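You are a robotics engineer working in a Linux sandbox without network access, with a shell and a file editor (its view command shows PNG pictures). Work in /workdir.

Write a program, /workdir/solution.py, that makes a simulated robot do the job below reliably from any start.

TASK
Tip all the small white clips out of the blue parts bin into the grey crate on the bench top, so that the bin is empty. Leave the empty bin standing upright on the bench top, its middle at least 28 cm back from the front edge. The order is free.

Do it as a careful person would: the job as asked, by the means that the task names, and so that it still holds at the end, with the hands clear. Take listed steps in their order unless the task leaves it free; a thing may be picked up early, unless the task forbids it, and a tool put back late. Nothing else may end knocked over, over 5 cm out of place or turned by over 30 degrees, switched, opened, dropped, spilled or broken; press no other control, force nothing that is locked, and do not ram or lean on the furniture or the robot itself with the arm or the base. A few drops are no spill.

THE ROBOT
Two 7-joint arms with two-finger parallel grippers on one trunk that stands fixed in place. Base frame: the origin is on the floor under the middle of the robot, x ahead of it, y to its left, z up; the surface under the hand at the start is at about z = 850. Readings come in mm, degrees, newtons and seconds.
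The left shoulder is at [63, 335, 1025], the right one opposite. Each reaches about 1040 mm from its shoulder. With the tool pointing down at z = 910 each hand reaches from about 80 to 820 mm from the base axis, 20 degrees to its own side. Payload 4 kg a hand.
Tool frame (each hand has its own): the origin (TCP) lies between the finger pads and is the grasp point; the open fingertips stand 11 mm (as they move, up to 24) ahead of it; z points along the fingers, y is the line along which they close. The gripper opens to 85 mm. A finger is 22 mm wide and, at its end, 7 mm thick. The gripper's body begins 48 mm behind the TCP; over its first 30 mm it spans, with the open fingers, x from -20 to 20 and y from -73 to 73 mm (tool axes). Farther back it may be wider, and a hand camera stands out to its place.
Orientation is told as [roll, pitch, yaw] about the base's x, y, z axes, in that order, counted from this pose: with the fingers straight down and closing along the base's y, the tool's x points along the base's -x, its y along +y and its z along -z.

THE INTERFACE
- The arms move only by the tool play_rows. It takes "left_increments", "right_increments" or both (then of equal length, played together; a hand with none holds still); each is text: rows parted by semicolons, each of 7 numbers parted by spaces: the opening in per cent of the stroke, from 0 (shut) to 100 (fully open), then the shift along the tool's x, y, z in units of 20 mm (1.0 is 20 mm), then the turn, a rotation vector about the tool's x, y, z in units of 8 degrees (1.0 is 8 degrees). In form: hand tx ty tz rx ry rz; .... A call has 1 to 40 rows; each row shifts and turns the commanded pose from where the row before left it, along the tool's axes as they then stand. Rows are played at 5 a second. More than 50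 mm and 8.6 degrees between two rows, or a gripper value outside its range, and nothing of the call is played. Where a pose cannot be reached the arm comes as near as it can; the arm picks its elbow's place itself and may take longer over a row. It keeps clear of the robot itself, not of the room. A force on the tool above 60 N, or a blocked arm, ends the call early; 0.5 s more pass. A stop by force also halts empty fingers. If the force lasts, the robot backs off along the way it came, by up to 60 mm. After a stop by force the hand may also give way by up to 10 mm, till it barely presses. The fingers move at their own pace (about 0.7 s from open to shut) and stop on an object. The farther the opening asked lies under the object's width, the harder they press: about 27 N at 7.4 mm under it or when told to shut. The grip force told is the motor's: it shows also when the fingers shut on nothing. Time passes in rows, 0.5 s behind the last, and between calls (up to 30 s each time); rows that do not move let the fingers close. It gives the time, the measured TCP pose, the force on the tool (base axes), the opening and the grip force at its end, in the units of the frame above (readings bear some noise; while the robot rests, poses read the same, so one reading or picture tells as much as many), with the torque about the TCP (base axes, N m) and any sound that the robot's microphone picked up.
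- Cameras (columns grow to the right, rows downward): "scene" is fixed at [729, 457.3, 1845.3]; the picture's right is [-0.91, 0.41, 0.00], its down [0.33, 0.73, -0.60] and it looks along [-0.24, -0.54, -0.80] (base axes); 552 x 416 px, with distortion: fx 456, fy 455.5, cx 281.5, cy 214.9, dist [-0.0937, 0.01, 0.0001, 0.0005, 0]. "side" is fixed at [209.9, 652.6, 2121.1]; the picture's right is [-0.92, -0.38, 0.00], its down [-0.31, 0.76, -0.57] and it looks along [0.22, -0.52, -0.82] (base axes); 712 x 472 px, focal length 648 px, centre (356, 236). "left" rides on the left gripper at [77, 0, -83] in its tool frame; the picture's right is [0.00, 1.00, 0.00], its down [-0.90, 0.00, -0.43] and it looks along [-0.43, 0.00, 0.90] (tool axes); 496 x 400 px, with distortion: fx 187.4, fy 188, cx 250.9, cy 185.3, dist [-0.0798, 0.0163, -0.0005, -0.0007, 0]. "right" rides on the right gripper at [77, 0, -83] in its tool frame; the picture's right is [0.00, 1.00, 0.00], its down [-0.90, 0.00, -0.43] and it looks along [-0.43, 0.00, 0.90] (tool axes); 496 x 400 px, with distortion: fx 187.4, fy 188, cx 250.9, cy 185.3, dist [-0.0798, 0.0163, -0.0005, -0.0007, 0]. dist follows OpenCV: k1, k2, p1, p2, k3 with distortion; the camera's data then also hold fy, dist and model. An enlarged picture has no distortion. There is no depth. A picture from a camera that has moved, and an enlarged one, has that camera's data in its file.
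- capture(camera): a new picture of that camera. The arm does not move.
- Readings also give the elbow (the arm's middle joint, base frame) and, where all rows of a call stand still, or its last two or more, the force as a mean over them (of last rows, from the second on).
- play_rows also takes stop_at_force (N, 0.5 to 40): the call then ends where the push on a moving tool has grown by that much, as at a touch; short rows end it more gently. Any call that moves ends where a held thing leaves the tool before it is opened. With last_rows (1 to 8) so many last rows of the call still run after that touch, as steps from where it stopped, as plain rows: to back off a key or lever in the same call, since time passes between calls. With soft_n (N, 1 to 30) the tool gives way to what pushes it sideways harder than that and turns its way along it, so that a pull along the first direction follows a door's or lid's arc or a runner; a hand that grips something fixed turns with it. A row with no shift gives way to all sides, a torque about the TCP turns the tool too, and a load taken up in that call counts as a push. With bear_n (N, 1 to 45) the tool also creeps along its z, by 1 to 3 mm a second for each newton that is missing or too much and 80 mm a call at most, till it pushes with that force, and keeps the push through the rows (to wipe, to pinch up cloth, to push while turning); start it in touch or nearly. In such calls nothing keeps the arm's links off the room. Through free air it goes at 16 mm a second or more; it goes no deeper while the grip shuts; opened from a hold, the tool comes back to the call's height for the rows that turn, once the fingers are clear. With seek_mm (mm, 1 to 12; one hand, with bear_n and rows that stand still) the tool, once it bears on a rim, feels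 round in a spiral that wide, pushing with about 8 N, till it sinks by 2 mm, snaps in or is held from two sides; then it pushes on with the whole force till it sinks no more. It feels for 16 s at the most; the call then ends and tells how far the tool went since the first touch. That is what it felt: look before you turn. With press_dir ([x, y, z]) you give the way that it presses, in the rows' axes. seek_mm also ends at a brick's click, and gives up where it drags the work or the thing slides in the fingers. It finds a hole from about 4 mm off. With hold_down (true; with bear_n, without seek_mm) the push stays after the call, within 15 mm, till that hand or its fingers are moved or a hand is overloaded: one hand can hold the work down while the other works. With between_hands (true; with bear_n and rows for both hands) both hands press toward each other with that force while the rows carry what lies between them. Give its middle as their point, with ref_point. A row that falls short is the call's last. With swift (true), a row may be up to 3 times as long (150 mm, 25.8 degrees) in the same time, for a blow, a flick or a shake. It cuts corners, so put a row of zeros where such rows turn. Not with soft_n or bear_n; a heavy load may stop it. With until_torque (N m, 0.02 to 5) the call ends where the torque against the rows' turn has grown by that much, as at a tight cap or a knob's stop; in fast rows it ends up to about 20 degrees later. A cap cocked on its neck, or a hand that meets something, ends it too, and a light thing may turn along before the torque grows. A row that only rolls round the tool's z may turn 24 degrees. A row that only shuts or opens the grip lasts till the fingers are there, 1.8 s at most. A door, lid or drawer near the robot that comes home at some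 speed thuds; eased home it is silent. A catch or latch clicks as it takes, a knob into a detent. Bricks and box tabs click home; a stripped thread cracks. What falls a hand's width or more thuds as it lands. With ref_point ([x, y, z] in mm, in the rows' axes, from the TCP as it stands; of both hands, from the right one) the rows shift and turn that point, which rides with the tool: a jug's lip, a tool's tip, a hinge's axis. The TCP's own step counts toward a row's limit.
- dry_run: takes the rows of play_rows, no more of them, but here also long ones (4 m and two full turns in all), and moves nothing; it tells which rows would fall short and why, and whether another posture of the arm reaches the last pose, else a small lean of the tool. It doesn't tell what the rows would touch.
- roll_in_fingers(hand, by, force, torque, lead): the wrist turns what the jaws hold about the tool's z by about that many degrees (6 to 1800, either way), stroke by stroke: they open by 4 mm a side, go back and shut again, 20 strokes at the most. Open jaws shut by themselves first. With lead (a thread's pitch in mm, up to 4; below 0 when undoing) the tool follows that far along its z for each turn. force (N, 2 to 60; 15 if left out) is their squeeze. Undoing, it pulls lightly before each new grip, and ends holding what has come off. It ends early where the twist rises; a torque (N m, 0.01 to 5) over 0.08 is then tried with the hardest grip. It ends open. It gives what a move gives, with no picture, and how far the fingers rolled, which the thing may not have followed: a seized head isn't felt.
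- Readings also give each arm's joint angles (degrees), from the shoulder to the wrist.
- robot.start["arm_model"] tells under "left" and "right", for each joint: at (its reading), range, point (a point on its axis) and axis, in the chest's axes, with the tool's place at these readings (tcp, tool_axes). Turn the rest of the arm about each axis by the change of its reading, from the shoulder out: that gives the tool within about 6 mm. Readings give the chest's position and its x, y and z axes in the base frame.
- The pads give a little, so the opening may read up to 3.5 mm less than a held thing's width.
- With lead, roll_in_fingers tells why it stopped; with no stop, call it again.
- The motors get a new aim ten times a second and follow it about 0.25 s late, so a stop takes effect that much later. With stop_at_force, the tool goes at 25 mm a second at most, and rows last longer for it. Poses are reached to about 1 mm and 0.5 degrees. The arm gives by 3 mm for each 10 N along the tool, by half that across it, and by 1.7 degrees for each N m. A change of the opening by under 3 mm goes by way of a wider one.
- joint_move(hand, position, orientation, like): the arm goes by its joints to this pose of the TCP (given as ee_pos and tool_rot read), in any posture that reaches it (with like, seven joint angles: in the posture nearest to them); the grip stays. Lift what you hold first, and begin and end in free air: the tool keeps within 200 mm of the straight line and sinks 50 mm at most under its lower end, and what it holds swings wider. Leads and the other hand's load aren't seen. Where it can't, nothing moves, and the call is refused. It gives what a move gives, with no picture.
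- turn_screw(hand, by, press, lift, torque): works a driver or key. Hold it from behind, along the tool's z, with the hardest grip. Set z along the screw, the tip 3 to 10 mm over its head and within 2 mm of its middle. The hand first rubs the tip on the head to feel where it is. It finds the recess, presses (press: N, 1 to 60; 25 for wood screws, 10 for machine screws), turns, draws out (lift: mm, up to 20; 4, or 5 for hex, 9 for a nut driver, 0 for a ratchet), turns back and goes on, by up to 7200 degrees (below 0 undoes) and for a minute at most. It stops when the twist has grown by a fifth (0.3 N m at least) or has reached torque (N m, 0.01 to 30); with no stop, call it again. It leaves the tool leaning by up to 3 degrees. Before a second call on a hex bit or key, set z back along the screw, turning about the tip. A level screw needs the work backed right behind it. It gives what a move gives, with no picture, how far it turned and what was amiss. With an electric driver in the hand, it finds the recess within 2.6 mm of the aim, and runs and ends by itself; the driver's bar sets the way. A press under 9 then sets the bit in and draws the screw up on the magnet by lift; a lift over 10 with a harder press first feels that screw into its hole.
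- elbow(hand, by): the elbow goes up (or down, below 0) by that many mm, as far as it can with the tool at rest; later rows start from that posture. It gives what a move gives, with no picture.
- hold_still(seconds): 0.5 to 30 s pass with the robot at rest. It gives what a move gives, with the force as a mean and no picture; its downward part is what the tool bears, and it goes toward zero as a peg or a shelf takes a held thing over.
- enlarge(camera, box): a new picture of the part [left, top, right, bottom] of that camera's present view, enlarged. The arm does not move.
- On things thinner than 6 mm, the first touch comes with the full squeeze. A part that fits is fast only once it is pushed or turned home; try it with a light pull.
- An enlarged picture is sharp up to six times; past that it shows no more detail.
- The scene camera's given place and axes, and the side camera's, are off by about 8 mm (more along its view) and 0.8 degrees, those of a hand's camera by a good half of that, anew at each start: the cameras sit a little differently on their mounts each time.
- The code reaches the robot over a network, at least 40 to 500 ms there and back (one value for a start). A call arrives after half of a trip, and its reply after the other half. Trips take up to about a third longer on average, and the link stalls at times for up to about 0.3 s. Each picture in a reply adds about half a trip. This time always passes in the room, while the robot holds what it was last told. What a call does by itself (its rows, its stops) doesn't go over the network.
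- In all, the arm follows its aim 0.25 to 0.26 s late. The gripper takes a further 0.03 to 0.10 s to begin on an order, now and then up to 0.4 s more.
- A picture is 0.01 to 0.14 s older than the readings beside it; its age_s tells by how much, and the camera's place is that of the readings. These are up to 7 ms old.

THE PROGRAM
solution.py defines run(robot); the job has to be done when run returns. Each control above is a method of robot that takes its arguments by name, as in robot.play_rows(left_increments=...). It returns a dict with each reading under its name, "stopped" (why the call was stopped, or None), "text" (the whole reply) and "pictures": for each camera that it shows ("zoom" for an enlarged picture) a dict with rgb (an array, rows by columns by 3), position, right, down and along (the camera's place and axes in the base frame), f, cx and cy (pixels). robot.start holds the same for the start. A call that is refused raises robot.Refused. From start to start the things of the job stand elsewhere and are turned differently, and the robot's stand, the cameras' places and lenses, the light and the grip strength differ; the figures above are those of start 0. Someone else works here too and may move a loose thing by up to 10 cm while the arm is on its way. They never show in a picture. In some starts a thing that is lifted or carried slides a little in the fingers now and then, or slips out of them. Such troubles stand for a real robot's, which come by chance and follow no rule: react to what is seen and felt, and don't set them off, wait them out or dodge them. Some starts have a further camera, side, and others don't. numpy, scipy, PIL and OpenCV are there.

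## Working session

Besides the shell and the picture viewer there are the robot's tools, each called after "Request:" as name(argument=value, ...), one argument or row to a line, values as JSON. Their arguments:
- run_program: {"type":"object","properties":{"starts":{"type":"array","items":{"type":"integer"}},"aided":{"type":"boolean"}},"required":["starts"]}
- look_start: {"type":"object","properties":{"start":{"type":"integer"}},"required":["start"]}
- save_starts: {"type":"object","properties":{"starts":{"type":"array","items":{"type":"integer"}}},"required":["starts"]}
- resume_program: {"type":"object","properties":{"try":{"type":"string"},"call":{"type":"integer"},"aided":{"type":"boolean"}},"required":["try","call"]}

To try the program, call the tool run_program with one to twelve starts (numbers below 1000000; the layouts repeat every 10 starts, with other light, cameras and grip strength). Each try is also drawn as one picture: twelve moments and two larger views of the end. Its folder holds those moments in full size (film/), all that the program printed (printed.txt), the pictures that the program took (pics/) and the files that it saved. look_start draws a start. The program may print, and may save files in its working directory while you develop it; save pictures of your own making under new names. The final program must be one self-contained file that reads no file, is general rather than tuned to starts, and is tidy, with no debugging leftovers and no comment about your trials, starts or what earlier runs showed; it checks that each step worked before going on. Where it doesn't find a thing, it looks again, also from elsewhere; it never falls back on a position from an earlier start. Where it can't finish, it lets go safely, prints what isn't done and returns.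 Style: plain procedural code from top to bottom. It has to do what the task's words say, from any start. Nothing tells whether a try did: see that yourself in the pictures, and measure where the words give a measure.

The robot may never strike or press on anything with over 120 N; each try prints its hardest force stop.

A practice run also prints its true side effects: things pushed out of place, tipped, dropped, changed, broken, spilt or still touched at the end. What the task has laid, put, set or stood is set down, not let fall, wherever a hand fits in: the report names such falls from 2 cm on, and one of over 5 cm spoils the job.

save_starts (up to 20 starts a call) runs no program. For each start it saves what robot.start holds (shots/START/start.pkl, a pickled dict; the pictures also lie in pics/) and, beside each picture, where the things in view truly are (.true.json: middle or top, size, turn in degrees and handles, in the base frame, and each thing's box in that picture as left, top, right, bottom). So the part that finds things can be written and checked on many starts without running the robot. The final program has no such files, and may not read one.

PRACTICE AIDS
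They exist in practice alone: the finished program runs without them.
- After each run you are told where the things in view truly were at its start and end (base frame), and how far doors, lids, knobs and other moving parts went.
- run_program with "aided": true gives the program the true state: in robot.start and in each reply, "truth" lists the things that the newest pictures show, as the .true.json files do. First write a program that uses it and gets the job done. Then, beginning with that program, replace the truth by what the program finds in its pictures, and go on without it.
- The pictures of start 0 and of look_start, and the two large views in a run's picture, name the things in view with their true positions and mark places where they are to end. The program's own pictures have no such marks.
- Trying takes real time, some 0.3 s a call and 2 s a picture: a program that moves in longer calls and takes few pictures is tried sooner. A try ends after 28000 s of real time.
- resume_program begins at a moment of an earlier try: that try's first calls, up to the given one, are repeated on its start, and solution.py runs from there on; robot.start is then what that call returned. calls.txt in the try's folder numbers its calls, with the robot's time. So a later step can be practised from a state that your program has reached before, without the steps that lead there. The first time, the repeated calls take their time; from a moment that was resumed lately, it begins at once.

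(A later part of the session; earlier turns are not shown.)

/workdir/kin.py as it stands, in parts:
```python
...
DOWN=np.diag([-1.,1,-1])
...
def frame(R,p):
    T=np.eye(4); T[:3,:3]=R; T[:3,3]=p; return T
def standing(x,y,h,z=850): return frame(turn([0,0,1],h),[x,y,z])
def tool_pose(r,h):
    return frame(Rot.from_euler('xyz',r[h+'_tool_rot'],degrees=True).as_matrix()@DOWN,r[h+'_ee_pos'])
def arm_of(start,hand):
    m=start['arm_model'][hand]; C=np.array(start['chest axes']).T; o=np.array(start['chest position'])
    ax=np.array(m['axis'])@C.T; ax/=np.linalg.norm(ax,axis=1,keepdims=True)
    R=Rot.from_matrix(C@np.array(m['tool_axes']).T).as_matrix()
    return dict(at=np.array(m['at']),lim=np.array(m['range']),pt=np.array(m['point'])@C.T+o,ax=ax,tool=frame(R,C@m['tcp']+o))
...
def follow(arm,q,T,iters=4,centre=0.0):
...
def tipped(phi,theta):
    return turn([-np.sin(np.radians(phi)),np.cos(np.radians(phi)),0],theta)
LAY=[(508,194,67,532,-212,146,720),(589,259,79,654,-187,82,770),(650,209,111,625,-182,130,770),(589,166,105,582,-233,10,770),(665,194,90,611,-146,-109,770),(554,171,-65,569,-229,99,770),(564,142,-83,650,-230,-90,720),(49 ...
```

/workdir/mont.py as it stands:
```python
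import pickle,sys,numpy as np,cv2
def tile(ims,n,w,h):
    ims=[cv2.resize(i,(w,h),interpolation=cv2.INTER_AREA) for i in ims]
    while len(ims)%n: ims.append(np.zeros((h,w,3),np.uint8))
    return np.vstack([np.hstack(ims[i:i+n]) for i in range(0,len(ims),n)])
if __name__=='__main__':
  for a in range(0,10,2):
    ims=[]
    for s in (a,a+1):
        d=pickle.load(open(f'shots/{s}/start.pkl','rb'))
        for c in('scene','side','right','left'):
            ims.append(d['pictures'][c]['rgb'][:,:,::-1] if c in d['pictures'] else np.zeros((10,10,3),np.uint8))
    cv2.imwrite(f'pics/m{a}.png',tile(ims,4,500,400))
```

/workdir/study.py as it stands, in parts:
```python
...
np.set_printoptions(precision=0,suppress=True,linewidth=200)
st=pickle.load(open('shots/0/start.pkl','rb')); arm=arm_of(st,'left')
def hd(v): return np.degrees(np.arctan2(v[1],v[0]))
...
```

```bash
cd /workdir/runs/003_start0; sed "s/'size': \[150.0, 235.0, 125.0\], //; s/\.0\b//g; s/{'name': 'clips bin', //" printed.txt | cut -c1-260 | head -62; ls pics | grep png | tr '\n' ' '
```

```text
pre 8.4 None [409, 257.8, 1060.7] F [-0.8, 0.4, 0.8] T [0.03, 0, -0.04] w 85.2 0.1 [-53.6, 37.3, -62.7, 89.8, -10.2, 85, 107.7] []
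    'centre': [508, 194, 912], 'yaw': 67, 'tilt': 0, 'foot_top_z': [850, 975], 'handles': [[613, 149, 915]]}
    clips [[575, 98, 861], [575, 134, 861], [541, 113, 861], [546, 152, 861], [561, 117, 861], [594, 174, 861], [516, 140, 861], [558, 176, 861], [573, 153, 861]]
empty 11.2 None [409.1, 257.6, 1060.7] F [0.2, -0.1, -1.3] T [0, 0.01, -0.01] w 85.2 0.1 [-53.5, 37.3, -62.7, 89.7, -10.2, 85, 107.8] []
at 15.8 None [408.6, 256.3, 962] F [0, 0.1, 0.8] T [0, 0, 0.01] w 51.2 0.1 [-51.4, 44.9, -58.1, 98.9, -5.3, 71.3, 112.1] []
shut 17.9 None [409.1, 257.4, 961.4] F [1, 0.5, -0.2] T [-0.28, -0.57, 0.07] w 3.1 22.7 [-51.6, 45, -58.2, 98.9, -5.2, 71.2, 112.3] []
    'centre': [507, 194, 913], 'yaw': 67, 'tilt': 0, 'foot_top_z': [850, 976], 'handles': [[613, 149, 915]]}
    clips [[574, 98, 861], [575, 134, 861], [540, 113, 861], [545, 152, 861], [560, 117, 861], [593, 174, 861], [516, 139, 861], [557, 176, 861], [572, 153, 861]]
lift 19.5 None [408.7, 258.3, 989.3] F [0.1, 0.3, -4.4] T [0.18, 0.37, 0.02] w 3.1 23.1 [-51.4, 42.9, -58.9, 95.9, -6.6, 76.2, 110.1] []
weigh 22.2 None [408.6, 258.3, 989.1] F [1.2, -0.7, -3.5] T [0.26, 0.32, 0] w 3.1 22.9 [-51.4, 42.9, -58.9, 96, -6.6, 76.1, 110] []
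    'centre': [504, 195, 934], 'yaw': 67, 'tilt': 3, 'foot_top_z': [864, 1003], 'handles': [[609, 149, 929]]}
    clips [[571, 102, 876], [572, 137, 877], [534, 115, 879], [544, 142, 879], [554, 118, 878], [597, 172, 876], [509, 138, 881], [551, 177, 879], [566, 151, 877]]
up 24.7 None [407.7, 258.8, 1129.8] F [-1, -0.4, -3.8] T [0.21, 0.32, -0.01] w 3.1 23 [-54.4, 33.2, -64.8, 81.6, -13.6, 94.5, 103.7] []
over 30.3 None [394.4, -177.6, 1288.9] F [0.9, 0.8, -4.1] T [0.07, 0.11, 0.01] w 2.9 23.3 [-0.8, 27.4, -52.5, 72, -41.3, 57.1, 17] []
    'centre': [435, -195, 1170], 'yaw': 114, 'tilt': 53, 'foot_top_z': [1032, 1308], 'handles': [[503, -173, 1080]]}
    clips [[482, -246, 1060], [448, -178, 1060], [471, -253, 1077], [460, -194, 1061], [472, -221, 1064], [435, -143, 1050], [460, -210, 1064], [439, -172, 1064], [438, -161, 1059]]
    'centre': [435, -194, 1170], 'yaw': 114, 'tilt': 54, 'foot_top_z': [1032, 1308], 'handles': [[503, -173, 1079]]}
    clips [[482, -246, 1060], [448, -178, 1060], [471, -253, 1077], [459, -194, 1061], [472, -221, 1064], [435, -143, 1050], [460, -210, 1064], [439, -172, 1064], [437, -161, 1058]]
tip 61 [ 0.88  0.03 -0.48] 32.3 None [431, -178.2, 1310.3] F [-0.8, 0.3, -3.3] T [0.07, 0.02, 0.04] w 2.9 22.5 [0, 30.1, -50.2, 67, -44, 58.2, 7.2] []
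    'centre': [452, -195, 1186], 'yaw': 121, 'tilt': 64, 'foot_top_z': [1050, 1321], 'handles': [[499, -171, 1084]]}
    clips [[482, -246, 1071], [443, -181, 1075], [476, -253, 1090], [455, -197, 1075], [470, -222, 1076], [424, -148, 1067], [459, -212, 1078], [434, -176, 1081], [431, -166, 1076]]
tip 71 [ 0.95 -0.03 -0.32] 33.9 None [468.8, -176.1, 1317] F [0.4, -0.8, -3.7] T [0.09, -0.05, 0.01] w 2.9 22.6 [0.4, 33.6, -48.5, 63.4, -46.6, 58.6, -0.5] []
    'centre': [469, -195, 1191], 'yaw': 125, 'tilt': 72, 'foot_top_z': [1057, 1325], 'handles': [[496, -170, 1083]]}
    clips [[483, -247, 1073], [442, -184, 1083], [480, -254, 1093], [454, -200, 1081], [471, -225, 1080], [418, -154, 1078], [461, -214, 1083], [433, -179, 1088], [428, -171, 1086]]
tip 81 [ 0.98 -0.11 -0.15] 35.6 None [511.6, -169, 1305.8] F [0.4, -1, -2.6] T [0.14, -0.14, -0.02] w 3.3 22.1 [-0.7, 37.9, -47.8, 62.5, -50.4, 57.6, -5.2] []
    'centre': [490, -194, 1183], 'yaw': 128, 'tilt': 82, 'foot_top_z': [1051, 1316], 'handles': [[496, -173, 1071]]}
    clips [[487, -251, 1067], [444, -190, 1082], [488, -257, 1087], [457, -206, 1078], [475, -229, 1075], [417, -162, 1080], [465, -219, 1079], [436, -186, 1087], [430, -178, 1086]]
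tip 91 [ 0.98 -0.19  0.02] 37.3 None [555.2, -158.5, 1295] F [0.7, -0.3, -3.6] T [0.16, -0.18, -0.01] w 3.3 23.4 [-1.1, 43.2, -46.8, 58.7, -53, 59.2, -11.2] []
    'centre': [513, -191, 1180], 'yaw': 129, 'tilt': 92, 'foot_top_z': [1047, 1312], 'handles': [[497, -175, 1067]]}
    clips [[497, -251, 1067], [451, -194, 1087], [498, -260, 1085], [464, -210, 1082], [482, -233, 1077], [421, -165, 1090], [473, -222, 1082], [446, -187, 1093], [441, -178, 1092]]
tip 101 [ 0.94 -0.27  0.2 ] 38.9 None [596.1, -145.9, 1268.8] F [-0.6, 0.5, -2.7] T [0.22, -0.2, -0.01] w 3.3 22.5 [-2.3, 48.5, -46.6, 58, -56.6, 58.9, -15.1] ['heard:thud']
    'centre': [535, -186, 1165], 'yaw': 129, 'tilt': 102, 'foot_top_z': [1021, 1308], 'handles': [[498, -176, 1057]]}
    clips [[563, -180, 980], [535, -188, 1046], [545, -213, 1053], [527, -214, 1057], [558, -197, 996], [526, -170, 1042], [555, -175, 878], [540, -92, 876], [589, -247, 861]]
tip 111 [ 0.87 -0.34  0.36] 40.6 None [637.1, -130, 1234.9] F [-0.2, 1.2, -3.5] T [0.23, -0.31, -0.03] w 3.3 22.5 [-3, 55, -45.9, 55.1, -59.1, 60.9, -20.3] ['heard:thud, thud, thud, thud']
    'centre': [559, -176, 1146], 'yaw': 127, 'tilt': 112, 'foot_top_z': [996, 1296], 'handles': [[502, -173, 1047]]}
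    clips [[592, -226, 861], [580, -156, 861], [709, -203, 861], [601, -190, 865], [485, -225, 861], [555, -135, 865], [527, -243, 865], [536, -134, 861], [572, -263, 861]]
tip 121 [ 0.76 -0.4   0.52] 42.2 None [673.2, -115.5, 1193.7] F [0.6, -0.2, -3.6] T [0.25, -0.38, 0] w 3.3 22.8 [-3.6, 62.1, -46, 52.8, -62, 62.4, -24.1] []
    'centre': [580, -168, 1124], 'yaw': 123, 'tilt': 122, 'foot_top_z': [973, 1275], 'handles': [[506, -172, 1037]]}
    clips [[592, -226, 861], [580, -156, 861], [686, -194, 861], [601, -190, 865], [485, -225, 861], [555, -135, 865], [527, -243, 865], [536, -134, 861], [572, -263, 861]]
tip 131 [ 0.62 -0.44  0.65] 44 None [703.6, -110.1, 1143.5] F [-0.3, -0.1, -3.3] T [0.19, -0.34, 0] w 3.3 22.7 [-2.7, 69.5, -45.3, 48.5, -63.7, 64.6, -29.8] []
    'centre': [600, -165, 1096], 'yaw': 118, 'tilt': 131, 'foot_top_z': [950, 1242], 'handles': [[511, -173, 1024]]}
    clips [[592, -226, 861], [580, -156, 861], [686, -194, 861], [601, -190, 865], [485, -225, 861], [555, -135, 865], [527, -243, 865], [536, -134, 861], [572, -263, 861]]
tip 140 [ 0.45 -0.45  0.77] 45.9 None [729.9, -101.9, 1086.6] F [-0.1, 0.5, -3.5] T [0.19, -0.38, -0.02] w 3.3 22.3 [-1.7, 78.2, -45.3, 43.3, -65.9, 67.7, -35.6] []
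    'centre': [619, -158, 1064], 'yaw': 112, 'tilt': 141, 'foot_top_z': [930, 1198], 'handles': [[517, -170, 1012]]}
    clips [[592, -226, 861], [580, -156, 861], [686, -194, 861], [601, -190, 865], [485, -225, 861], [555, -135, 865], [527, -243, 865], [536, -134, 861], [572, -263, 861]]
    'centre': [619, -158, 1064], 'yaw': 112, 'tilt': 141, 'foot_top_z': [930, 1198], 'handles': [[517, -170, 1012]]}
    clips [[592, -226, 861], [580, -156, 861], [686, -194, 861], [601, -190, 865], [485, -225, 861], [555, -135, 865], [527, -243, 865], [536, -134, 861], [572, -263, 861]]
    'centre': [618, -158, 1064], 'yaw': 112, 'tilt': 141, 'foot_top_z': [930, 1198], 'handles': [[517, -170, 1012]]}
    clips [[580, -156, 861], [485, -225, 861], [555, -135, 865], [527, -243, 865], [536, -134, 861]]
back 57.2 None [406.6, 257.4, 1131.9] F [-0.8, 0.5, -3.6] T [0.21, 0.31, 0.02] w 3.3 22.5 [-53.7, 32.6, -63.3, 81.4, -14.7, 95.2, 104.2] []
    'centre': [503, 193, 1079], 'yaw': 67, 'tilt': 2, 'foot_top_z': [1011, 1146], 'handles': [[609, 149, 1077]]}
    clips [[592, -226, 861], [580, -156, 861], [485, -225, 861], [555, -135, 865], [527, -243, 865], [536, -134, 861], [572, -263, 861]]
down 61.7 stopped in row 9 (left hand): the force on the tool changed by as much as was asked; the commanded pose now lies on the row's line, as far along as the tool got [410.6, 258.7, 961.4] F [-0.6, 0.2, -1.6] T [0.03, -0.01, -0.03] w 2.9 22.2 [-51.3, 44.5,
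off 64.3 None [408.7, 258.6, 1061.3] F [0.4, 0.5, -0.8] T [-0.01, -0.01, -0.01] w 50.6 0 [-53.1, 36.4, -61.1, 89.7, -11.2, 85.4, 108.5] []
    'centre': [509, 194, 912], 'yaw': 67, 'tilt': 0, 'foot_top_z': [850, 975], 'handles': [[614, 150, 915]]}
    clips [[592, -226, 861], [580, -156, 861], [485, -225, 861], [555, -135, 865], [527, -243, 865], [536, -134, 861], [572, -263, 861]]
000_left.png 000_right.png 000_scene.png 000_side.png 004_left.png 010_left.png 014_left.png 018_scene.png 019_left.png 021_left.png 023_left.png 026_left.png 028_left.png 030_left.png 032_left.png 035_left.png 037_left.png 040_left.png 041_scene.png 042_side.png 046_left.png 052_left.png 
```

View /workdir/runs/003_start0/film.png

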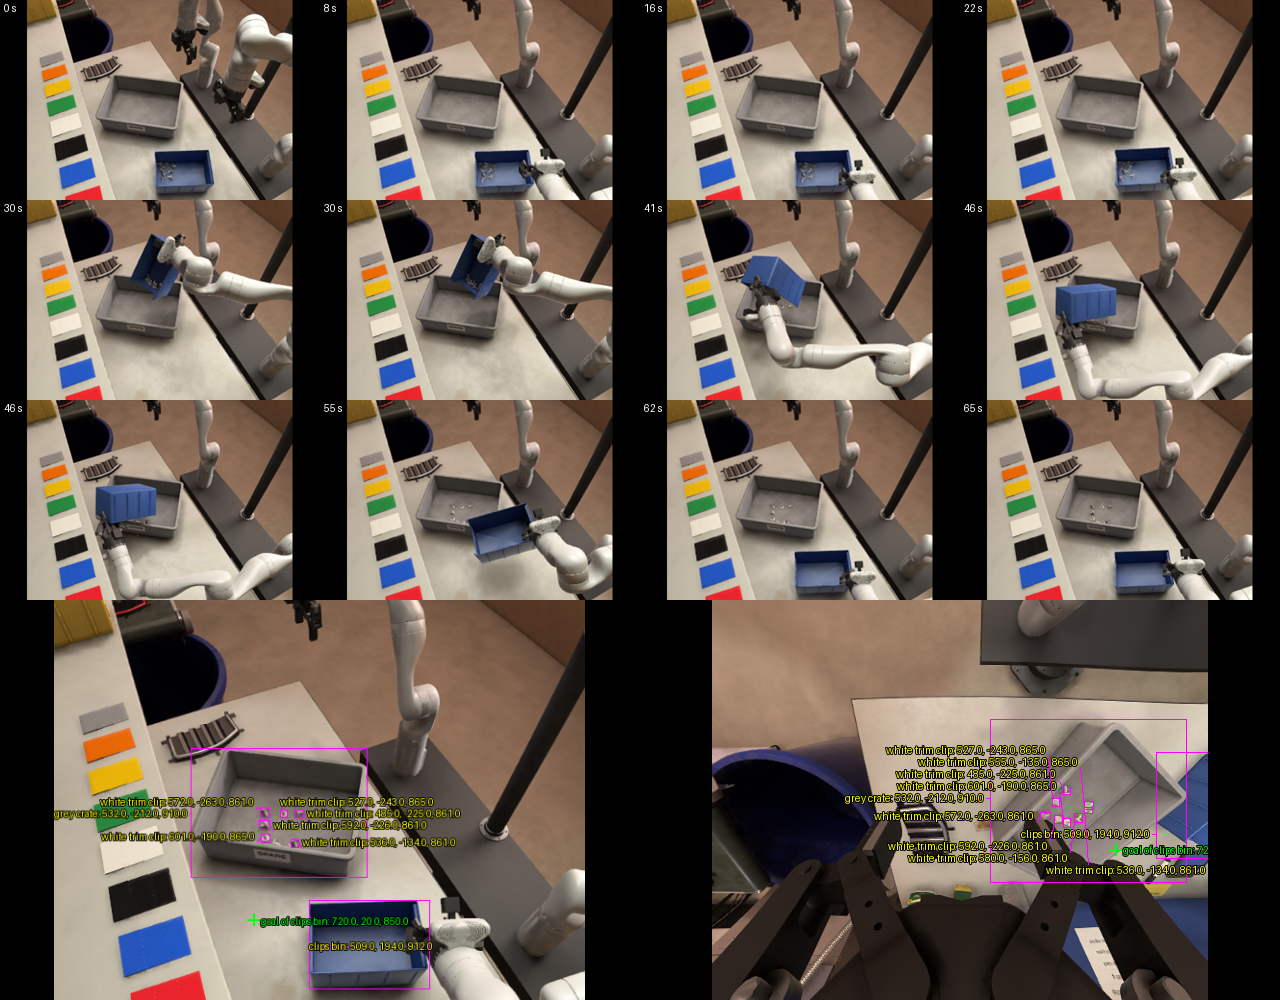

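```bash
cd /workdir; cat > cam.py <<'E'
import numpy as np,cv2,json,pickle
def project(pic,P):
    d=np.asarray(P,float)-pic['position']
    z=d@np.asarray(pic['along']); zz=np.maximum(z,1e-3)
    x=d@np.asarray(pic['right'])/zz; y=d@np.asarray(pic['down'])/zz
    k1,k2,p1,p2,k3=pic.get('dist',[0]*5) if pic.get('dist') is not None else [0]*5
    r=np.minimum(x*x+y*y,3.5); s=1+r*(k1+r*(k2+r*k3))
    u=pic['cx']+pic['f']*(x*s+2*p1*x*y+p2*(r+2*x*x)); v=pic['cy']+pic.get('fy',pic['f'])*(y*s+p1*(r+2*y*y)+2*p2*x*y)
    return np.where(z>1,u,-1e4),np.where(z>1,v,-1e4)
def rays(pic,uv):
    K=np.array([[pic['f'],0,pic['cx']],[0,pic.get('fy',pic['f']),pic['cy']],[0,0,1]])
    n=cv2.undistortPoints(np.asarray(uv,float).reshape(-1,1,2),K,np.asarray(pic.get('dist',np.zeros(5)),float))[:,0]
    return n[:,:1]*pic['right']+n[:,1:]*pic['down']+pic['along']
def onplane(pic,uv,z):
    r=rays(pic,uv); return pic['position']+r*((z-pic['position'][2])/r[:,2:])
def load(f):
    d={k:(np.array(v) if isinstance(v,list) else v) for k,v in json.load(open(f.replace('.png','.json'))).items()}
    d['rgb']=cv2.imread(f)[:,:,::-1].copy(); return d
def start(s): return pickle.load(open(f'shots/{s}/start.pkl','rb'))
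def ortho(pic,z,xs,ys):
    X,Y=np.meshgrid(xs,ys,indexing='ij'); u,v=project(pic,np.stack([X,Y,X*0+z],-1))
    return cv2.remap(pic['rgb'],u.astype('f'),v.astype('f'),cv2.INTER_LINEAR)
E
python3 - <<'E'
from cam import *
from mont import tile
np.set_printoptions(precision=0,suppress=True)
ims=[]
xs=np.arange(1100,150,-2.);ys=np.arange(850,-850,-2.)
for s,c,z in((0,'side',850),(0,'left',850),(4,'side',850),(0,'side',1308)):
    im=ortho(start(s)['pictures'][c],z,xs,ys)[:,:,::-1].copy()
    for x in range(200,1100,100): cv2.line(im,(0,(1100-x)//2),(850,(1100-x)//2),(0,255,0),1); cv2.putText(im,str(x),(0,(1100-x)//2),0,.4,(0,0,255))
    for y in range(-800,900,200): cv2.line(im,((850-y)//2,0),((850-y)//2,500),(0,255,0),1); cv2.putText(im,str(y),((850-y)//2,10),0,.4,(0,0,255))
    ims.append(im)
cv2.imwrite('pics/o.png',tile(ims,2,850,475))
ims=[cv2.imread(f'runs/003_start0/pics/{n}_left.png') for n in('004','010','019','028','040','046')]
cv2.imwrite('pics/z.png',tile(ims,3,496,400))
E
```

```text
(no output)
```

View /workdir/pics/o.png

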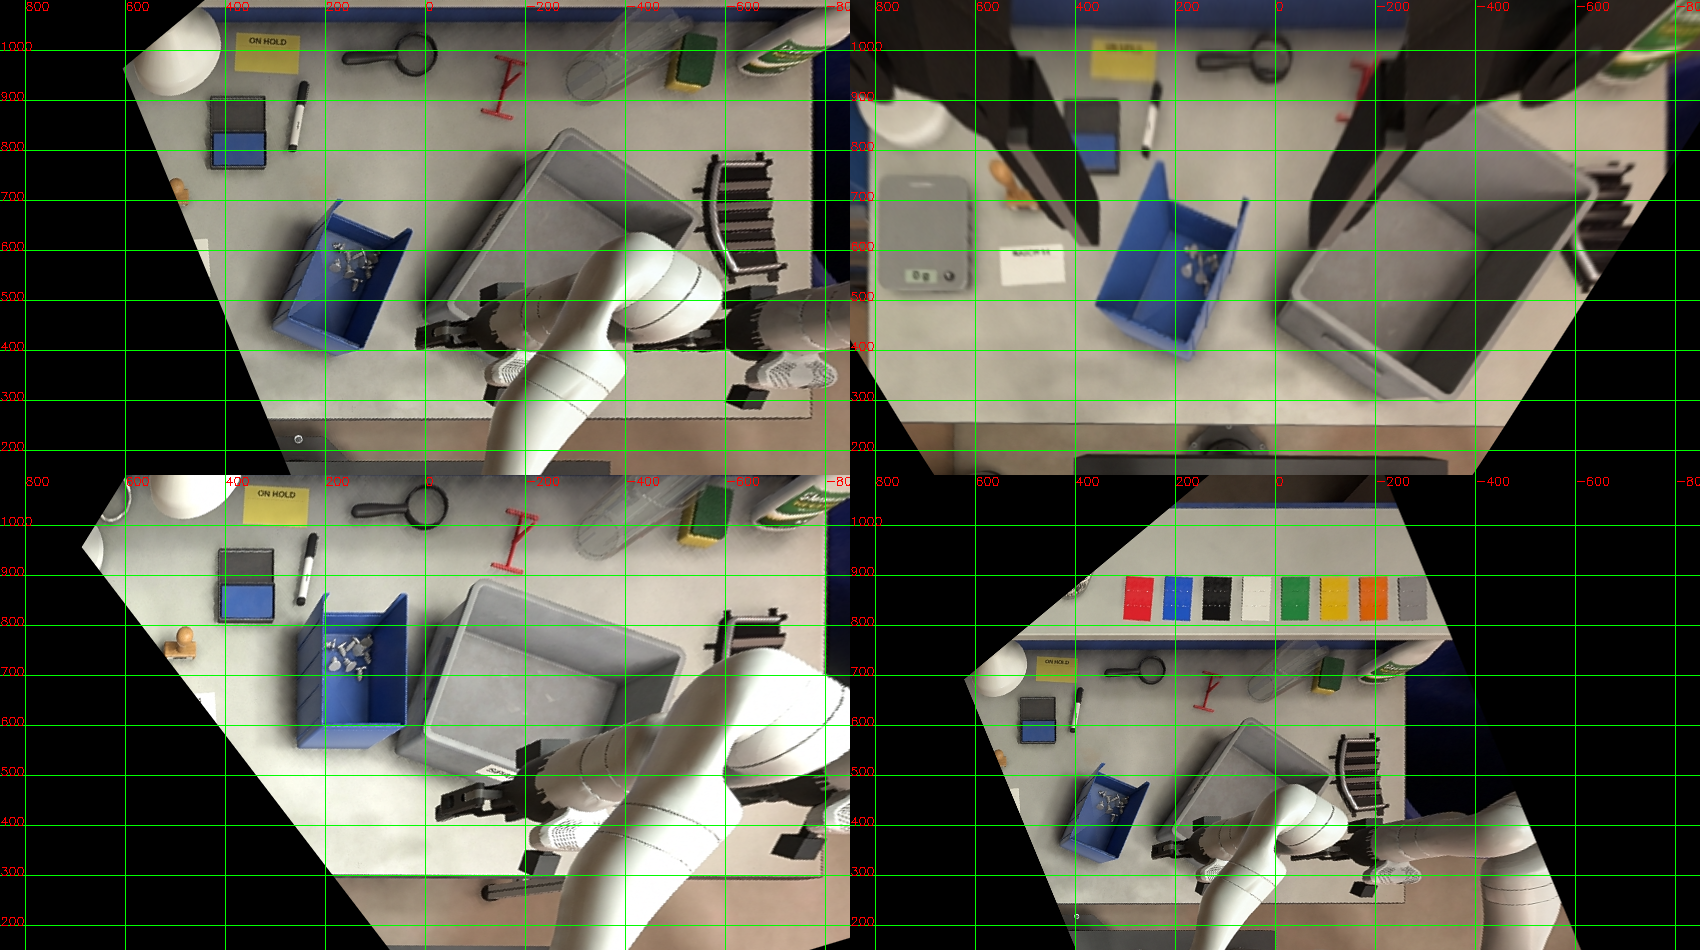

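View /workdir/pics/z.png

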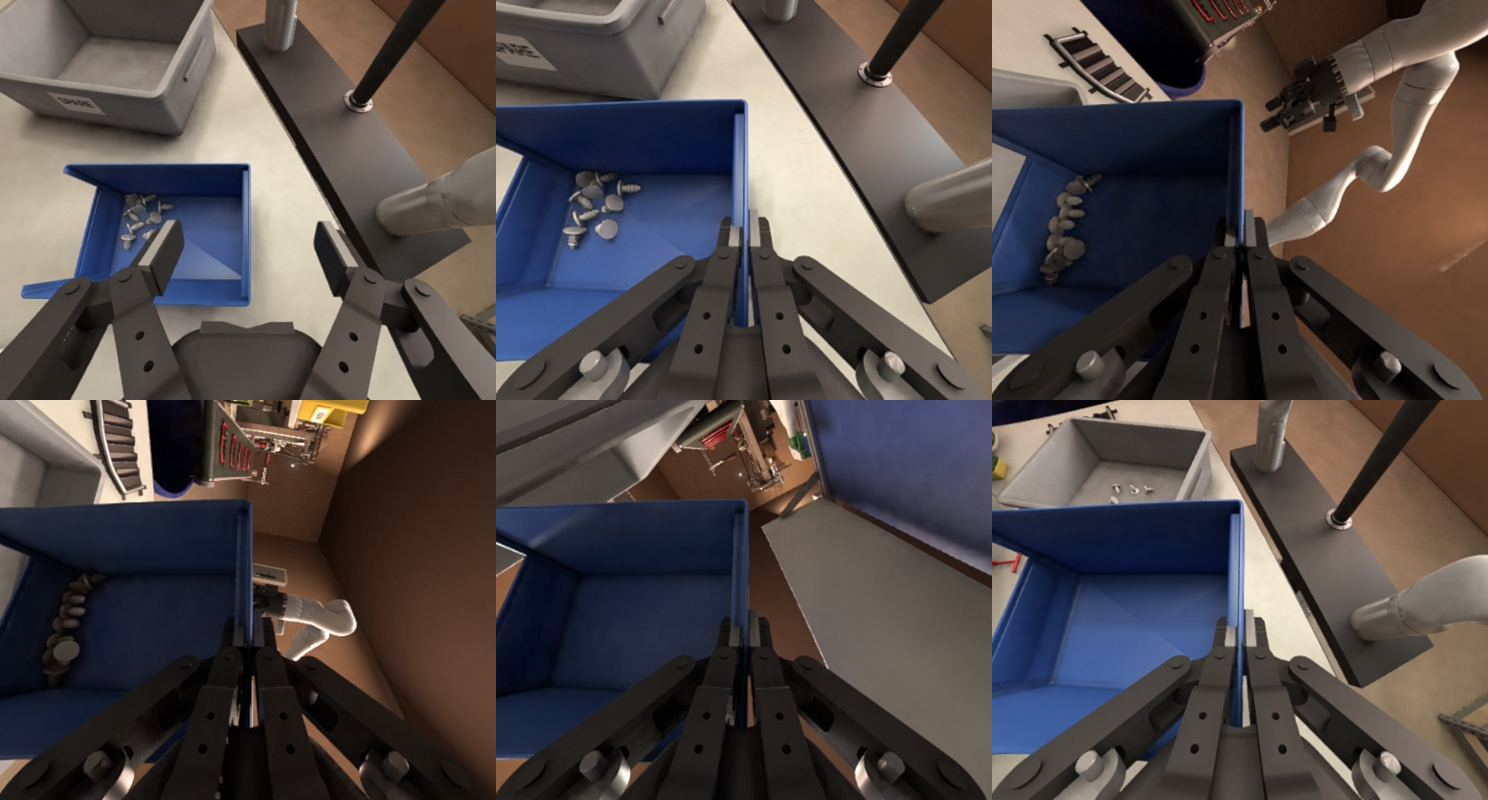

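```bash
cd /workdir; cat > plan.py <<'E'
from kin import *
BENCH_Z=850.; BIN=np.array([235.,150,125]); LIP_H=65.; CRATE=np.array([400.,300,120])
UP=np.array([0,0,1.])
def heading(v): return np.degrees(np.arctan2(v[1],v[0]))
def wrap(a): return (a+180)%360-180
def apply(T,P): return np.asarray(P)@np.swapaxes(T[...,:3,:3],-1,-2)+T[...,None,:3,3]
def raised(T,dz): return frame(T[:3,:3],T[:3,3]+dz*UP)
def bin_spheres():
    l,w,h=BIN/[2,2,1]; P=[]
    for y in(-w,w):
        for z in(0,h): P+=[(x,y,z) for x in np.linspace(-l,l,9)]
        for x in(-l,l): P+=[(x,y,z) for z in np.linspace(0,h,5)[1:-1]]
    for x,z in((l,0),(l,LIP_H),(-l,0),(-l,h)): P+=[(x,y,z) for y in np.linspace(-w,w,6)[1:-1]]
    return np.c_[P,np.zeros(len(P))]
BINS=bin_spheres()
HAND=np.array([(0,0,0,22),(0,35,-45,25),(0,-35,-45,25),(0,0,-85,48),(82,0,-95,30),(-45,0,-95,30),(0,0,-135,48),(65,0,-185,45),(0,0,-190,48),(0,0,-250,48),(0,0,-310,55)],float)
def grasp(wall,side,slant):
    n=np.array([np.cos(np.radians(wall)),np.sin(np.radians(wall)),0]); t=side*np.cross(UP,n)
    s,c=np.sin(np.radians(slant)),np.cos(np.radians(slant))
    z=t*s-UP*c; x=t*c+UP*s; depth=36-20*s/c
    p=n*(BIN/2-1.5)+UP*(BIN[2]-depth*c)
    return frame(np.c_[x,np.cross(z,x),z],p)
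def floor_under(P,r,crate,edge):
    L=np.abs(apply(np.linalg.inv(crate),P)[...,:2])-CRATE[:2]/2
    out=np.linalg.norm(np.maximum(L,0),axis=-1)+np.minimum(L.max(-1),0)
    gap=np.maximum(np.maximum(out,-out-22)-22,0)
    wall=np.where(gap<=r,BENCH_Z+CRATE[2]+22+np.sqrt(np.maximum(r*r-gap*gap,0)),0)
    return np.maximum(wall,BENCH_Z+np.where(out<0,55,70)+r)
TH=np.arange(0,121,5.)
def pour_path(B,G,phi,swing,crate,edge,late):
    spout=np.array([117,0,65.]) if phi==0 else np.array([117,np.sign(phi)*50,65.]) if abs(phi)<60 else np.array([85,np.sign(phi)*73,110.])
    k=np.clip(TH/late,0,1)
    R=Rot.from_rotvec(np.outer(k*swing,UP),degrees=True).as_matrix()@B[:3,:3]@Rot.from_rotvec(np.outer(TH,[-np.sin(np.radians(phi)),np.cos(np.radians(phi)),0]),degrees=True).as_matrix()
    out=R[-1]@UP; out[2]=0; out/=np.linalg.norm(out)
    k=np.clip(TH/75,0,1)[:,None]
    L=(1-k)*apply(B,[spout])+k*(crate[:3,3]-30*out); L[:,2]=0
    P=np.tile(np.eye(4),(len(TH),1,1)); P[:,:3,:3]=R; P[:,:3,3]=L-R@spout
    S=np.vstack([BINS,np.c_[apply(G,HAND[:,:3]),HAND[:,3]]])
    W=apply(P,S[:,:3]); need=(floor_under(W,S[:,3],crate,edge)-W[...,2]).max(1)
    i=np.arange(len(TH)); z=(need[None]-15*np.maximum(np.abs(i[:,None]-i)-1,0)).max(1)
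    P[:,2,3]+=z
    lift=[raised(B,d) for d in np.linspace(0,P[0,2,3]-B[2,3],4)[:-1]]
    return np.concatenate([lift,P]),z
def survey(arm,B,crate,edge,slants=(0,20,40)):
    C=[];PP=[]
    for wall,phis in((90,(0,-45,-75)),(-90,(0,45,75)),(180,(0,45,-45))):
      for side in(1,-1):
        for slant in slants:
            G=grasp(wall,side,slant); T=raised(B@G,90)
            if wall!=180 and slant and G[0,2]<0: continue
            seeds=np.array([[30,10,0,70,0,100,j] for j in(-120,0,120)]+[[-20,35,-55,80,20,80,j] for j in(-120,0,120)],float)
            q,err,_=follow(arm,seeds,np.tile(T,(len(seeds),1,1)),25,0.1)
            ok=err<2; qs=[]
            for qq in q[ok]:
                if all(np.abs(qq-o).max()>25 for o in qs): qs.append(qq)
            if not qs: continue
            for phi in phis:
                z=B[:3,:3]@tipped(phi,TH[-1])@G[:3,2]
                for head in range(-135,1,15):
                    swing=wrap(head-heading(z))
                    if abs(swing)>150: continue
                    P,zz=pour_path(B,G,phi,swing,crate,edge,100)
                    for qq in qs: C.append((wall,side,slant,phi,head,round(swing),round(zz[20]-850)));PP.append((P,G,qq))
    T=np.array([p[0]@p[1] for p in PP]); q=np.array([p[2] for p in PP]); q0=q.copy(); n=len(q)
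    worst=np.zeros(n); marg=np.full(n,999.); jump=np.zeros(n); clear=np.full(n,999.)
    for k in range(T.shape[1]):
        q1,err,pts=follow(arm,q,T[:,k],3 if k else 6,0.05); 
        if k: jump=np.maximum(jump,np.abs(q1-q).max(1))
        q=q1
        worst=np.maximum(worst,err); marg=np.minimum(marg,np.minimum(q-arm['lim'][:,0],arm['lim'][:,1]-q).min(1))
        links=np.stack([pts[:,3]+f*(pts[:,5]-pts[:,3]) for f in np.linspace(0,1,5)],1)
        clear=np.minimum(clear,(links[...,2]-floor_under(links,55,crate,edge)).min(1)+20)
        allp=np.concatenate([links,apply(T[:,k],HAND[:,:3]),apply(T[:,k]@np.linalg.inv(np.array([p[1] for p in PP])),BINS[::3,:3])],1); r=np.r_[[55]*5,HAND[:,3],BINS[::3,3]]
        clear=np.minimum(clear,(np.hypot(np.maximum(edge+510-allp[...,0],0),np.maximum(1270-allp[...,2],0))-r).min(1)-20)
    return C,worst,marg,jump,clear,q0,q
if __name__=='__main__':
    import pickle
    np.set_printoptions(precision=0,suppress=True,linewidth=200)
    arm=arm_of(pickle.load(open('shots/0/start.pkl','rb')),'left')
    for li,(bx,by,byaw,cx,cy,cyaw,bc) in enumerate(LAY):
        C,worst,marg,jump,clear,q0,q=survey(arm,standing(bx,by,byaw-90),standing(cx,cy,cyaw),bc-470)
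        print('layout',li,len(C))
        res=[]
        for key in sorted({(c[0],c[2],abs(c[3])) for c in C}):
            idx=[i for i,c in enumerate(C) if (c[0],c[2],abs(c[3]))==key and worst[i]<3 and jump[i]<20 and clear[i]>0]
            if idx:
                sc=lambda i:min(marg[i],25)-jump[i]-C[i][-1]/10
                i=max(idx,key=sc); res.append((sc(i),'   %s n%d marg %.0f jump %.0f clear %.0f %s'%(C[i],len(idx),marg[i],jump[i],clear[i],q[i])))
        res.sort(reverse=True)
        for k,(s,t) in enumerate(res):
            if k<3 or (', 0, ' in t.split(')')[0][:17] and k<12): print('%.0f'%s,t)
E
time python3 plan.py
```

```text
layout 0 982
4    (-90, 1, 20, 75, -120, -13, 145) n11 marg 34 jump 6 clear 39 [  0.  92. -84.  51. -28.  73. -11.]
4    (90, -1, 20, -75, 0, -61, 137) n9 marg 27 jump 8 clear 58 [ 85.  56.  17.  89. 106.  90. -33.]
3    (180, 1, 40, 45, -105, 7, 170) n11 marg 26 jump 5 clear 1 [-11. 100. -96.  73. -49.  61.  52.]
0    (-90, 1, 0, 75, -60, 68, 120) n32 marg 26 jump 13 clear 50 [  6.  81. -74. 112.  39. -72. -49.]
-5    (180, 1, 0, 45, -60, 98, 92) n35 marg 20 jump 16 clear 20 [ 18.  77. -62. 124.  35. -97.  14.]
-7    (90, -1, 0, -75, -15, -97, 119) n10 marg 18 jump 13 clear 46 [ 79.  53.  21. 104. 128.  92. -65.]
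layout 1 1063
7    (-90, 1, 20, 75, -90, 5, 119) n16 marg 27 jump 6 clear 7 [ -10.   99. -102.   71.  -18.   33.   -3.]
6    (-90, 1, 40, 75, -90, -14, 120) n19 marg 24 jump 7 clear 81 [  3.  63. -25.  68. -93.  75.  13.]
4    (180, 1, 20, 45, -90, 37, 134) n17 marg 24 jump 7 clear 20 [-18.  93. -82.  88. -69.  54.  99.]
-5    (180, 1, 0, 45, -30, 116, 88) n17 marg 20 jump 16 clear 20 [ 65.  57.   2.  95. -30. -95. -31.]
-23    (-90, 1, 0, 75, -15, 101, 145) n11 marg 6 jump 15 clear 33 [  85.   70.   51.   82.  -64.  -63. -102.]
layout 2 983
10    (180, 1, 40, 0, -90, 25, 71) n17 marg 33 jump 8 clear 41 [ -8.  93. -87.  49. -31.  55.   2.]
5    (180, 1, 20, 45, -120, -25, 134) n13 marg 27 jump 6 clear 13 [  -3.   99. -101.   40.  -29.   85.   38.]
5    (-90, 1, 40, 45, -90, -3, 113) n11 marg 26 jump 9 clear 89 [  2.  60. -22.  63. -80.  69. -21.]
2    (180, 1, 0, 45, -105, 9, 113) n18 marg 20 jump 7 clear 20 [-17.  83. -68.  83. -60.  65.  91.]
-29    (-90, 1, 0, 75, -105, -21, 135) n9 marg 4 jump 19 clear 11 [ -4.  84. -72.  60. -56.  65.  17.]
layout 3 1086
8    (-90, 1, 40, 45, -90, 3, 88) n13 marg 25 jump 8 clear 132 [-11.  75. -72.  71. -35.  36. -34.]
7    (180, 1, 0, 45, -105, 15, 88) n25 marg 27 jump 9 clear 20 [-13.  84. -71.  89. -64.  58.  99.]
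7    (-90, 1, 40, 75, -105, -55, 112) n11 marg 42 jump 7 clear 81 [ -3.  84. -76.  55. -35.  59. -12.]
6    (-90, 1, 0, 75, -120, -30, 143) n19 marg 29 jump 5 clear 34 [ 10.  87. -65.  38. -55.  84.   3.]
-27    (90, 1, 0, 0, -15, 150, 151) n9 marg 6 jump 18 clear 25 [ 67.  64.  -6.  75. -41. -95.  36.]
layout 4 1087
8    (180, 1, 40, 0, -75, 61, 71) n13 marg 31 jump 10 clear 41 [-23.  85. -75.  84. -74.  40.  45.]
7    (-90, 1, 40, 45, -105, 3, 92) n13 marg 25 jump 8 clear 44 [ -1.  78. -53.  30. -39.  82. -46.]
7    (90, -1, 40, -75, 0, -65, 112) n15 marg 31 jump 7 clear 82 [ 73.  51.   7.  94. 112.  86. -28.]
-9    (180, 1, 0, 45, -15, 120, 88) n20 marg 15 jump 15 clear 20 [ 82.  61.  19.  88. -58. -89. -25.]
layout 5 836
7    (180, -1, 40, 0, -45, -26, 71) n22 marg 28 jump 11 clear 41 [ 94.  59.  47. 117. -30. -83.  81.]
6    (180, -1, 20, 0, -15, -17, 71) n14 marg 37 jump 12 clear 20 [ 95.  62.  33.  91. 112.  80. -63.]
5    (90, -1, 0, -45, 0, 20, 101) n21 marg 30 jump 10 clear 20 [ 93.  69.  39.  75.  95.  79. -12.]
5    (180, -1, 0, -45, -60, -40, 92) n10 marg 24 jump 10 clear 20 [ -8.  72. -54.  98.  57. -69.  61.]
4    (90, 1, 0, -75, -105, -55, 140) n20 marg 26 jump 7 clear 20 [   9.   96. -109.   40.  -12.   59.   25.]
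-0    (-90, -1, 0, 0, 0, -25, 146) n25 marg 24 jump 10 clear 20 [ 107.   95.   90.   92.   60.   33. -151.]
-4    (90, 1, 0, 0, -90, -115, 151) n25 marg 24 jump 13 clear 25 [ 13.  60. -26.  95.  65. -89. -15.]
-8    (180, -1, 0, 0, 0, -25, 71) n6 marg 12 jump 13 clear 20 [110.  93.  88.  79.  47.  44. -42.]
-15    (-90, -1, 0, 45, -30, -100, 103) n12 marg 10 jump 15 clear 24 [  62.   53.    1.  108.  152.  103. -126.]
layout 6 742
5    (90, 1, 0, -45, -105, -67, 103) n12 marg 25 jump 10 clear 11 [ 11.  85. -38.  28. -83.  87.  66.]
3    (180, -1, 40, 0, 0, 37, 137) n5 marg 24 jump 8 clear 6 [ 64.  74. -26.  44. 141.  93.  -4.]
-2    (-90, -1, 0, 0, -60, -67, 151) n15 marg 29 jump 12 clear 11 [ 26.  60.  -1.  83.  29. -88. -19.]
-2    (90, 1, 0, 0, -45, -52, 146) n8 marg 25 jump 12 clear 16 [ 85.  73.  60.  97. -33. -76. -42.]
-4    (90, -1, 0, -75, -30, 38, 135) n3 marg 22 jump 12 clear 7 [ 67.  59.  35.  94. -29. -80.  91.]
-4    (-90, -1, 0, 45, -75, -127, 103) n9 marg 20 jump 13 clear 14 [ 19.  61.  -9.  83.  48. -90.  21.]
layout 7 1040
6    (90, 1, 0, -75, -105, -6, 120) n19 marg 26 jump 7 clear 4 [ -1.  95. -98.  46. -24.  64.  29.]
6    (90, 1, 0, -45, -105, -36, 121) n24 marg 37 jump 7 clear 41 [-10.  82. -64.  63. -61.  74.  79.]
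4    (180, 1, 20, 0, -105, -104, 71) n13 marg 29 jump 13 clear 20 [ -8.  93. -83.  45. -34.  74.   6.]
4    (-90, -1, 0, 45, 0, -21, 113) n17 marg 25 jump 9 clear 25 [  83.   59.   23.   95.  110.   92. -114.]
1    (180, 1, 0, -45, -75, -6, 113) n11 marg 26 jump 12 clear 2 [-21.  87. -74.  79. -75.  49.  21.]
0    (180, 1, 0, 0, -105, -81, 137) n16 marg 26 jump 11 clear 35 [-13.  85. -71.  61. -52.  72.  28.]
0    (90, 1, 0, 0, -75, -51, 146) n26 marg 33 jump 10 clear 20 [-12.  78. -65. 111.  67. -61.  21.]
-0    (-90, -1, 0, 0, -60, -36, 149) n20 marg 26 jump 10 clear 5 [-19. 100. -90. 102.  64. -35.  42.]
-0    (-90, -1, 0, 75, 0, -51, 143) n15 marg 30 jump 11 clear 20 [ 84.  59.  33.  81. 108.  79. -74.]
layout 8 580
7    (90, 1, 0, -45, -90, -11, 103) n25 marg 28 jump 8 clear 24 [-17.  88. -72.  58. -55.  66.  80.]
3    (180, 1, 20, 0, -90, -79, 71) n4 marg 21 jump 11 clear 20 [-14.  92. -80.  40. -39.  71.   9.]
2    (90, 1, 0, 0, -15, 19, 146) n23 marg 29 jump 8 clear 20 [ 88.  80.  70.  95. -61. -53. -22.]
-4    (-90, -1, 0, 45, -15, -26, 100) n14 marg 16 jump 10 clear 8 [ 90.  98.  91. 109. -50. -41. -12.]
-7    (-90, -1, 0, 0, -90, -56, 151) n18 marg 18 jump 10 clear 25 [ -1.  93. -82.  21. -39.  76. 106.]
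-11    (-90, -1, 0, 75, -75, -116, 143) n13 marg 15 jump 12 clear 20 [-15.  69. -57.  86.  80. -61.  58.]
layout 9 669
8    (-90, 1, 40, 75, -120, -32, 112) n14 marg 29 jump 6 clear 39 [  12.   95. -112.   31.    8.   78.  -35.]
6    (90, -1, 40, -75, 0, -42, 128) n11 marg 31 jump 7 clear 65 [ 86.  59.  10.  72. 100.  86. -12.]
5    (-90, 1, 20, 75, -120, -13, 143) n12 marg 31 jump 6 clear 56 [  8.  85. -67.  45. -48.  77.  -5.]
real	0m5.736s
user	0m5.762s
sys	0m0.067s
```

```bash
cd /workdir; cat > exp2.py <<'E'

def between(A,B,step=30,ang=6):
    rv=Rot.from_matrix(A[:3,:3].T@B[:3,:3]).as_rotvec(degrees=True)
    n=int(max(1,np.ceil(np.linalg.norm(B[:3,3]-A[:3,3])/step),np.ceil(np.linalg.norm(rv)/ang)))
    return [frame(A[:3,:3]@Rot.from_rotvec(rv*i/n,degrees=True).as_matrix(),A[:3,3]+(B[:3,3]-A[:3,3])*i/n) for i in range(1,n+1)]
def rows_of(T,path,g,step=30,ang=6):
    out=[]
    for W in path:
        for N in between(T,W,step,ang):
            D=np.linalg.inv(T)@N
            out.append(' '.join('%.4f'%v for v in [g,*(D[:3,3]/20),*(Rot.from_matrix(D[:3,:3]).as_rotvec(degrees=True)/8)])); T=N
    return out
def rpy(T): return Rot.from_matrix(T[:3,:3]@DOWN).as_euler('xyz',degrees=True).tolist()
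def run(robot):
    np.set_printoptions(precision=0,suppress=True,linewidth=200)
    r=robot.start; H='left'; arm=arm_of(r,H)
    def thing(n): return [t for t in r['truth'] if t['name']==n][0]
    edge=thing('checking bench')['top'][0]-470
    def poses():
        b=thing('clips bin'); c=thing('grey crate')
        return standing(*b['centre'][:2],b['yaw']-90),standing(*c['centre'][:2],c['yaw'])
    def show(tag):
        b=[t for t in r['truth'] if t['name']=='clips bin']
        s=''
        if b:
            b=b[0]; s='bin %s tilt %d rel %s h %s'%(np.array(b['centre']),b['tilt'],apply(np.linalg.inv(tool_pose(r,H)),[b['centre']])[0],apply(np.linalg.inv(tool_pose(r,H)),b['handles'])[0])
        c=[t['centre'][:2] for t in r['truth'] if t['name']=='grey crate']
        print(tag,r['time'],s,c,'Fz',r[H+'_contact_force'][2],'w',r[H+'_gripper_width'],r[H+'_grip_force'],np.array(r[H+'_joint angles']),r['stopped'] or '',[k+':'+str(v) for k,v in r.items() if 'reach' in k or 'heard' in k] or '')
    def go(P,g,step=30,ang=6,**kw):
        nonlocal r
        rw=rows_of(tool_pose(r,H),P,g,step,ang)
        for i in range(0,len(rw),40):
            r=robot.play_rows(**{H+'_increments':';'.join(rw[i:i+40])},**kw)
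            if r['stopped']: break
    show('start')
    T=tool_pose(r,'right'); W=T.copy(); W[:3,3]=[300,-520,1260]
    r=robot.play_rows(right_increments=';'.join(rows_of(T,[W],100))); show('parked')
    for attempt in range(4):
        B,K=poses()
        C,worst,marg,jump,clear,q0,q=survey(arm,B,K,edge)
        sc=[min(marg[i],25)-jump[i]-C[i][-1]/10-C[i][2]/10-1000*(not(worst[i]<3 and jump[i]<20 and clear[i]>0)) for i in range(len(C))]
        i=int(np.argmax(sc)); print('plan',C[i],sc[i],q0[i],q[i])
        wall,side,slant,phi,head,swing,_=C[i]; G=grasp(wall,side,slant); T0=B@G; pre=raised(T0,100)
        r=robot.joint_move(hand=H,position=pre[:3,3].tolist(),orientation=rpy(pre),like=q0[i].tolist()); show('pre')
        robot.capture(camera='left'); r=robot.hold_still(seconds=0.5)
        B2,K2=poses()
        if np.abs(B2-B)[:3,3].max()>3 or np.abs(K2-K)[:3,3].max()>3: print('MOVED'); continue
        go([pre],50); go([T0],50,step=15,stop_at_force=8); show('at')
        go([T0],0); show('shut')
        P,_=pour_path(B,G,phi,swing,K,edge,100); P=P@G
        go([raised(T0,25)],0,step=8); show('lift')
        seq=[P[1:4]]+[P[k:k+4] for k in range(4,28,4)]+[P[::-1][k:k+7] for k in range(0,21,7)]+[P[::-1][21:27],[raised(T0,25)]]
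        lost=False
        for k,S in enumerate(seq):
            go(S,0,step=25,ang=3 if k in(5,6) else 5.5); show('seg%d'%k)
            if r[H+'_gripper_width']<1.5 or r['stopped']: lost=True; break
        if lost:
            print('LOST',r['text']); robot.capture(camera='scene'); robot.capture(camera='left'); r=robot.hold_still(seconds=1); show('lost'); return
        go([raised(T0,-15)],0,step=3,stop_at_force=4); show('down')
        go([tool_pose(r,H)],50); go([pre],50); show('off'); robot.capture(camera='right'); r=robot.hold_still(seconds=.5)
        print('clips',apply(np.linalg.inv(K),[t['centre'] for t in r['truth'] if 'white trim' in t['name']]).tolist().__len__(),np.round(apply(np.linalg.inv(K),[t['centre'] for t in r['truth'] if 'white trim' in t['name']])[:,:2]).tolist())
        return
E
(cat kin.py; sed -n '2,/^if __name__/p' plan.py | head -n -1; cat exp2.py) > solution.py
```

```text
(no output)
```

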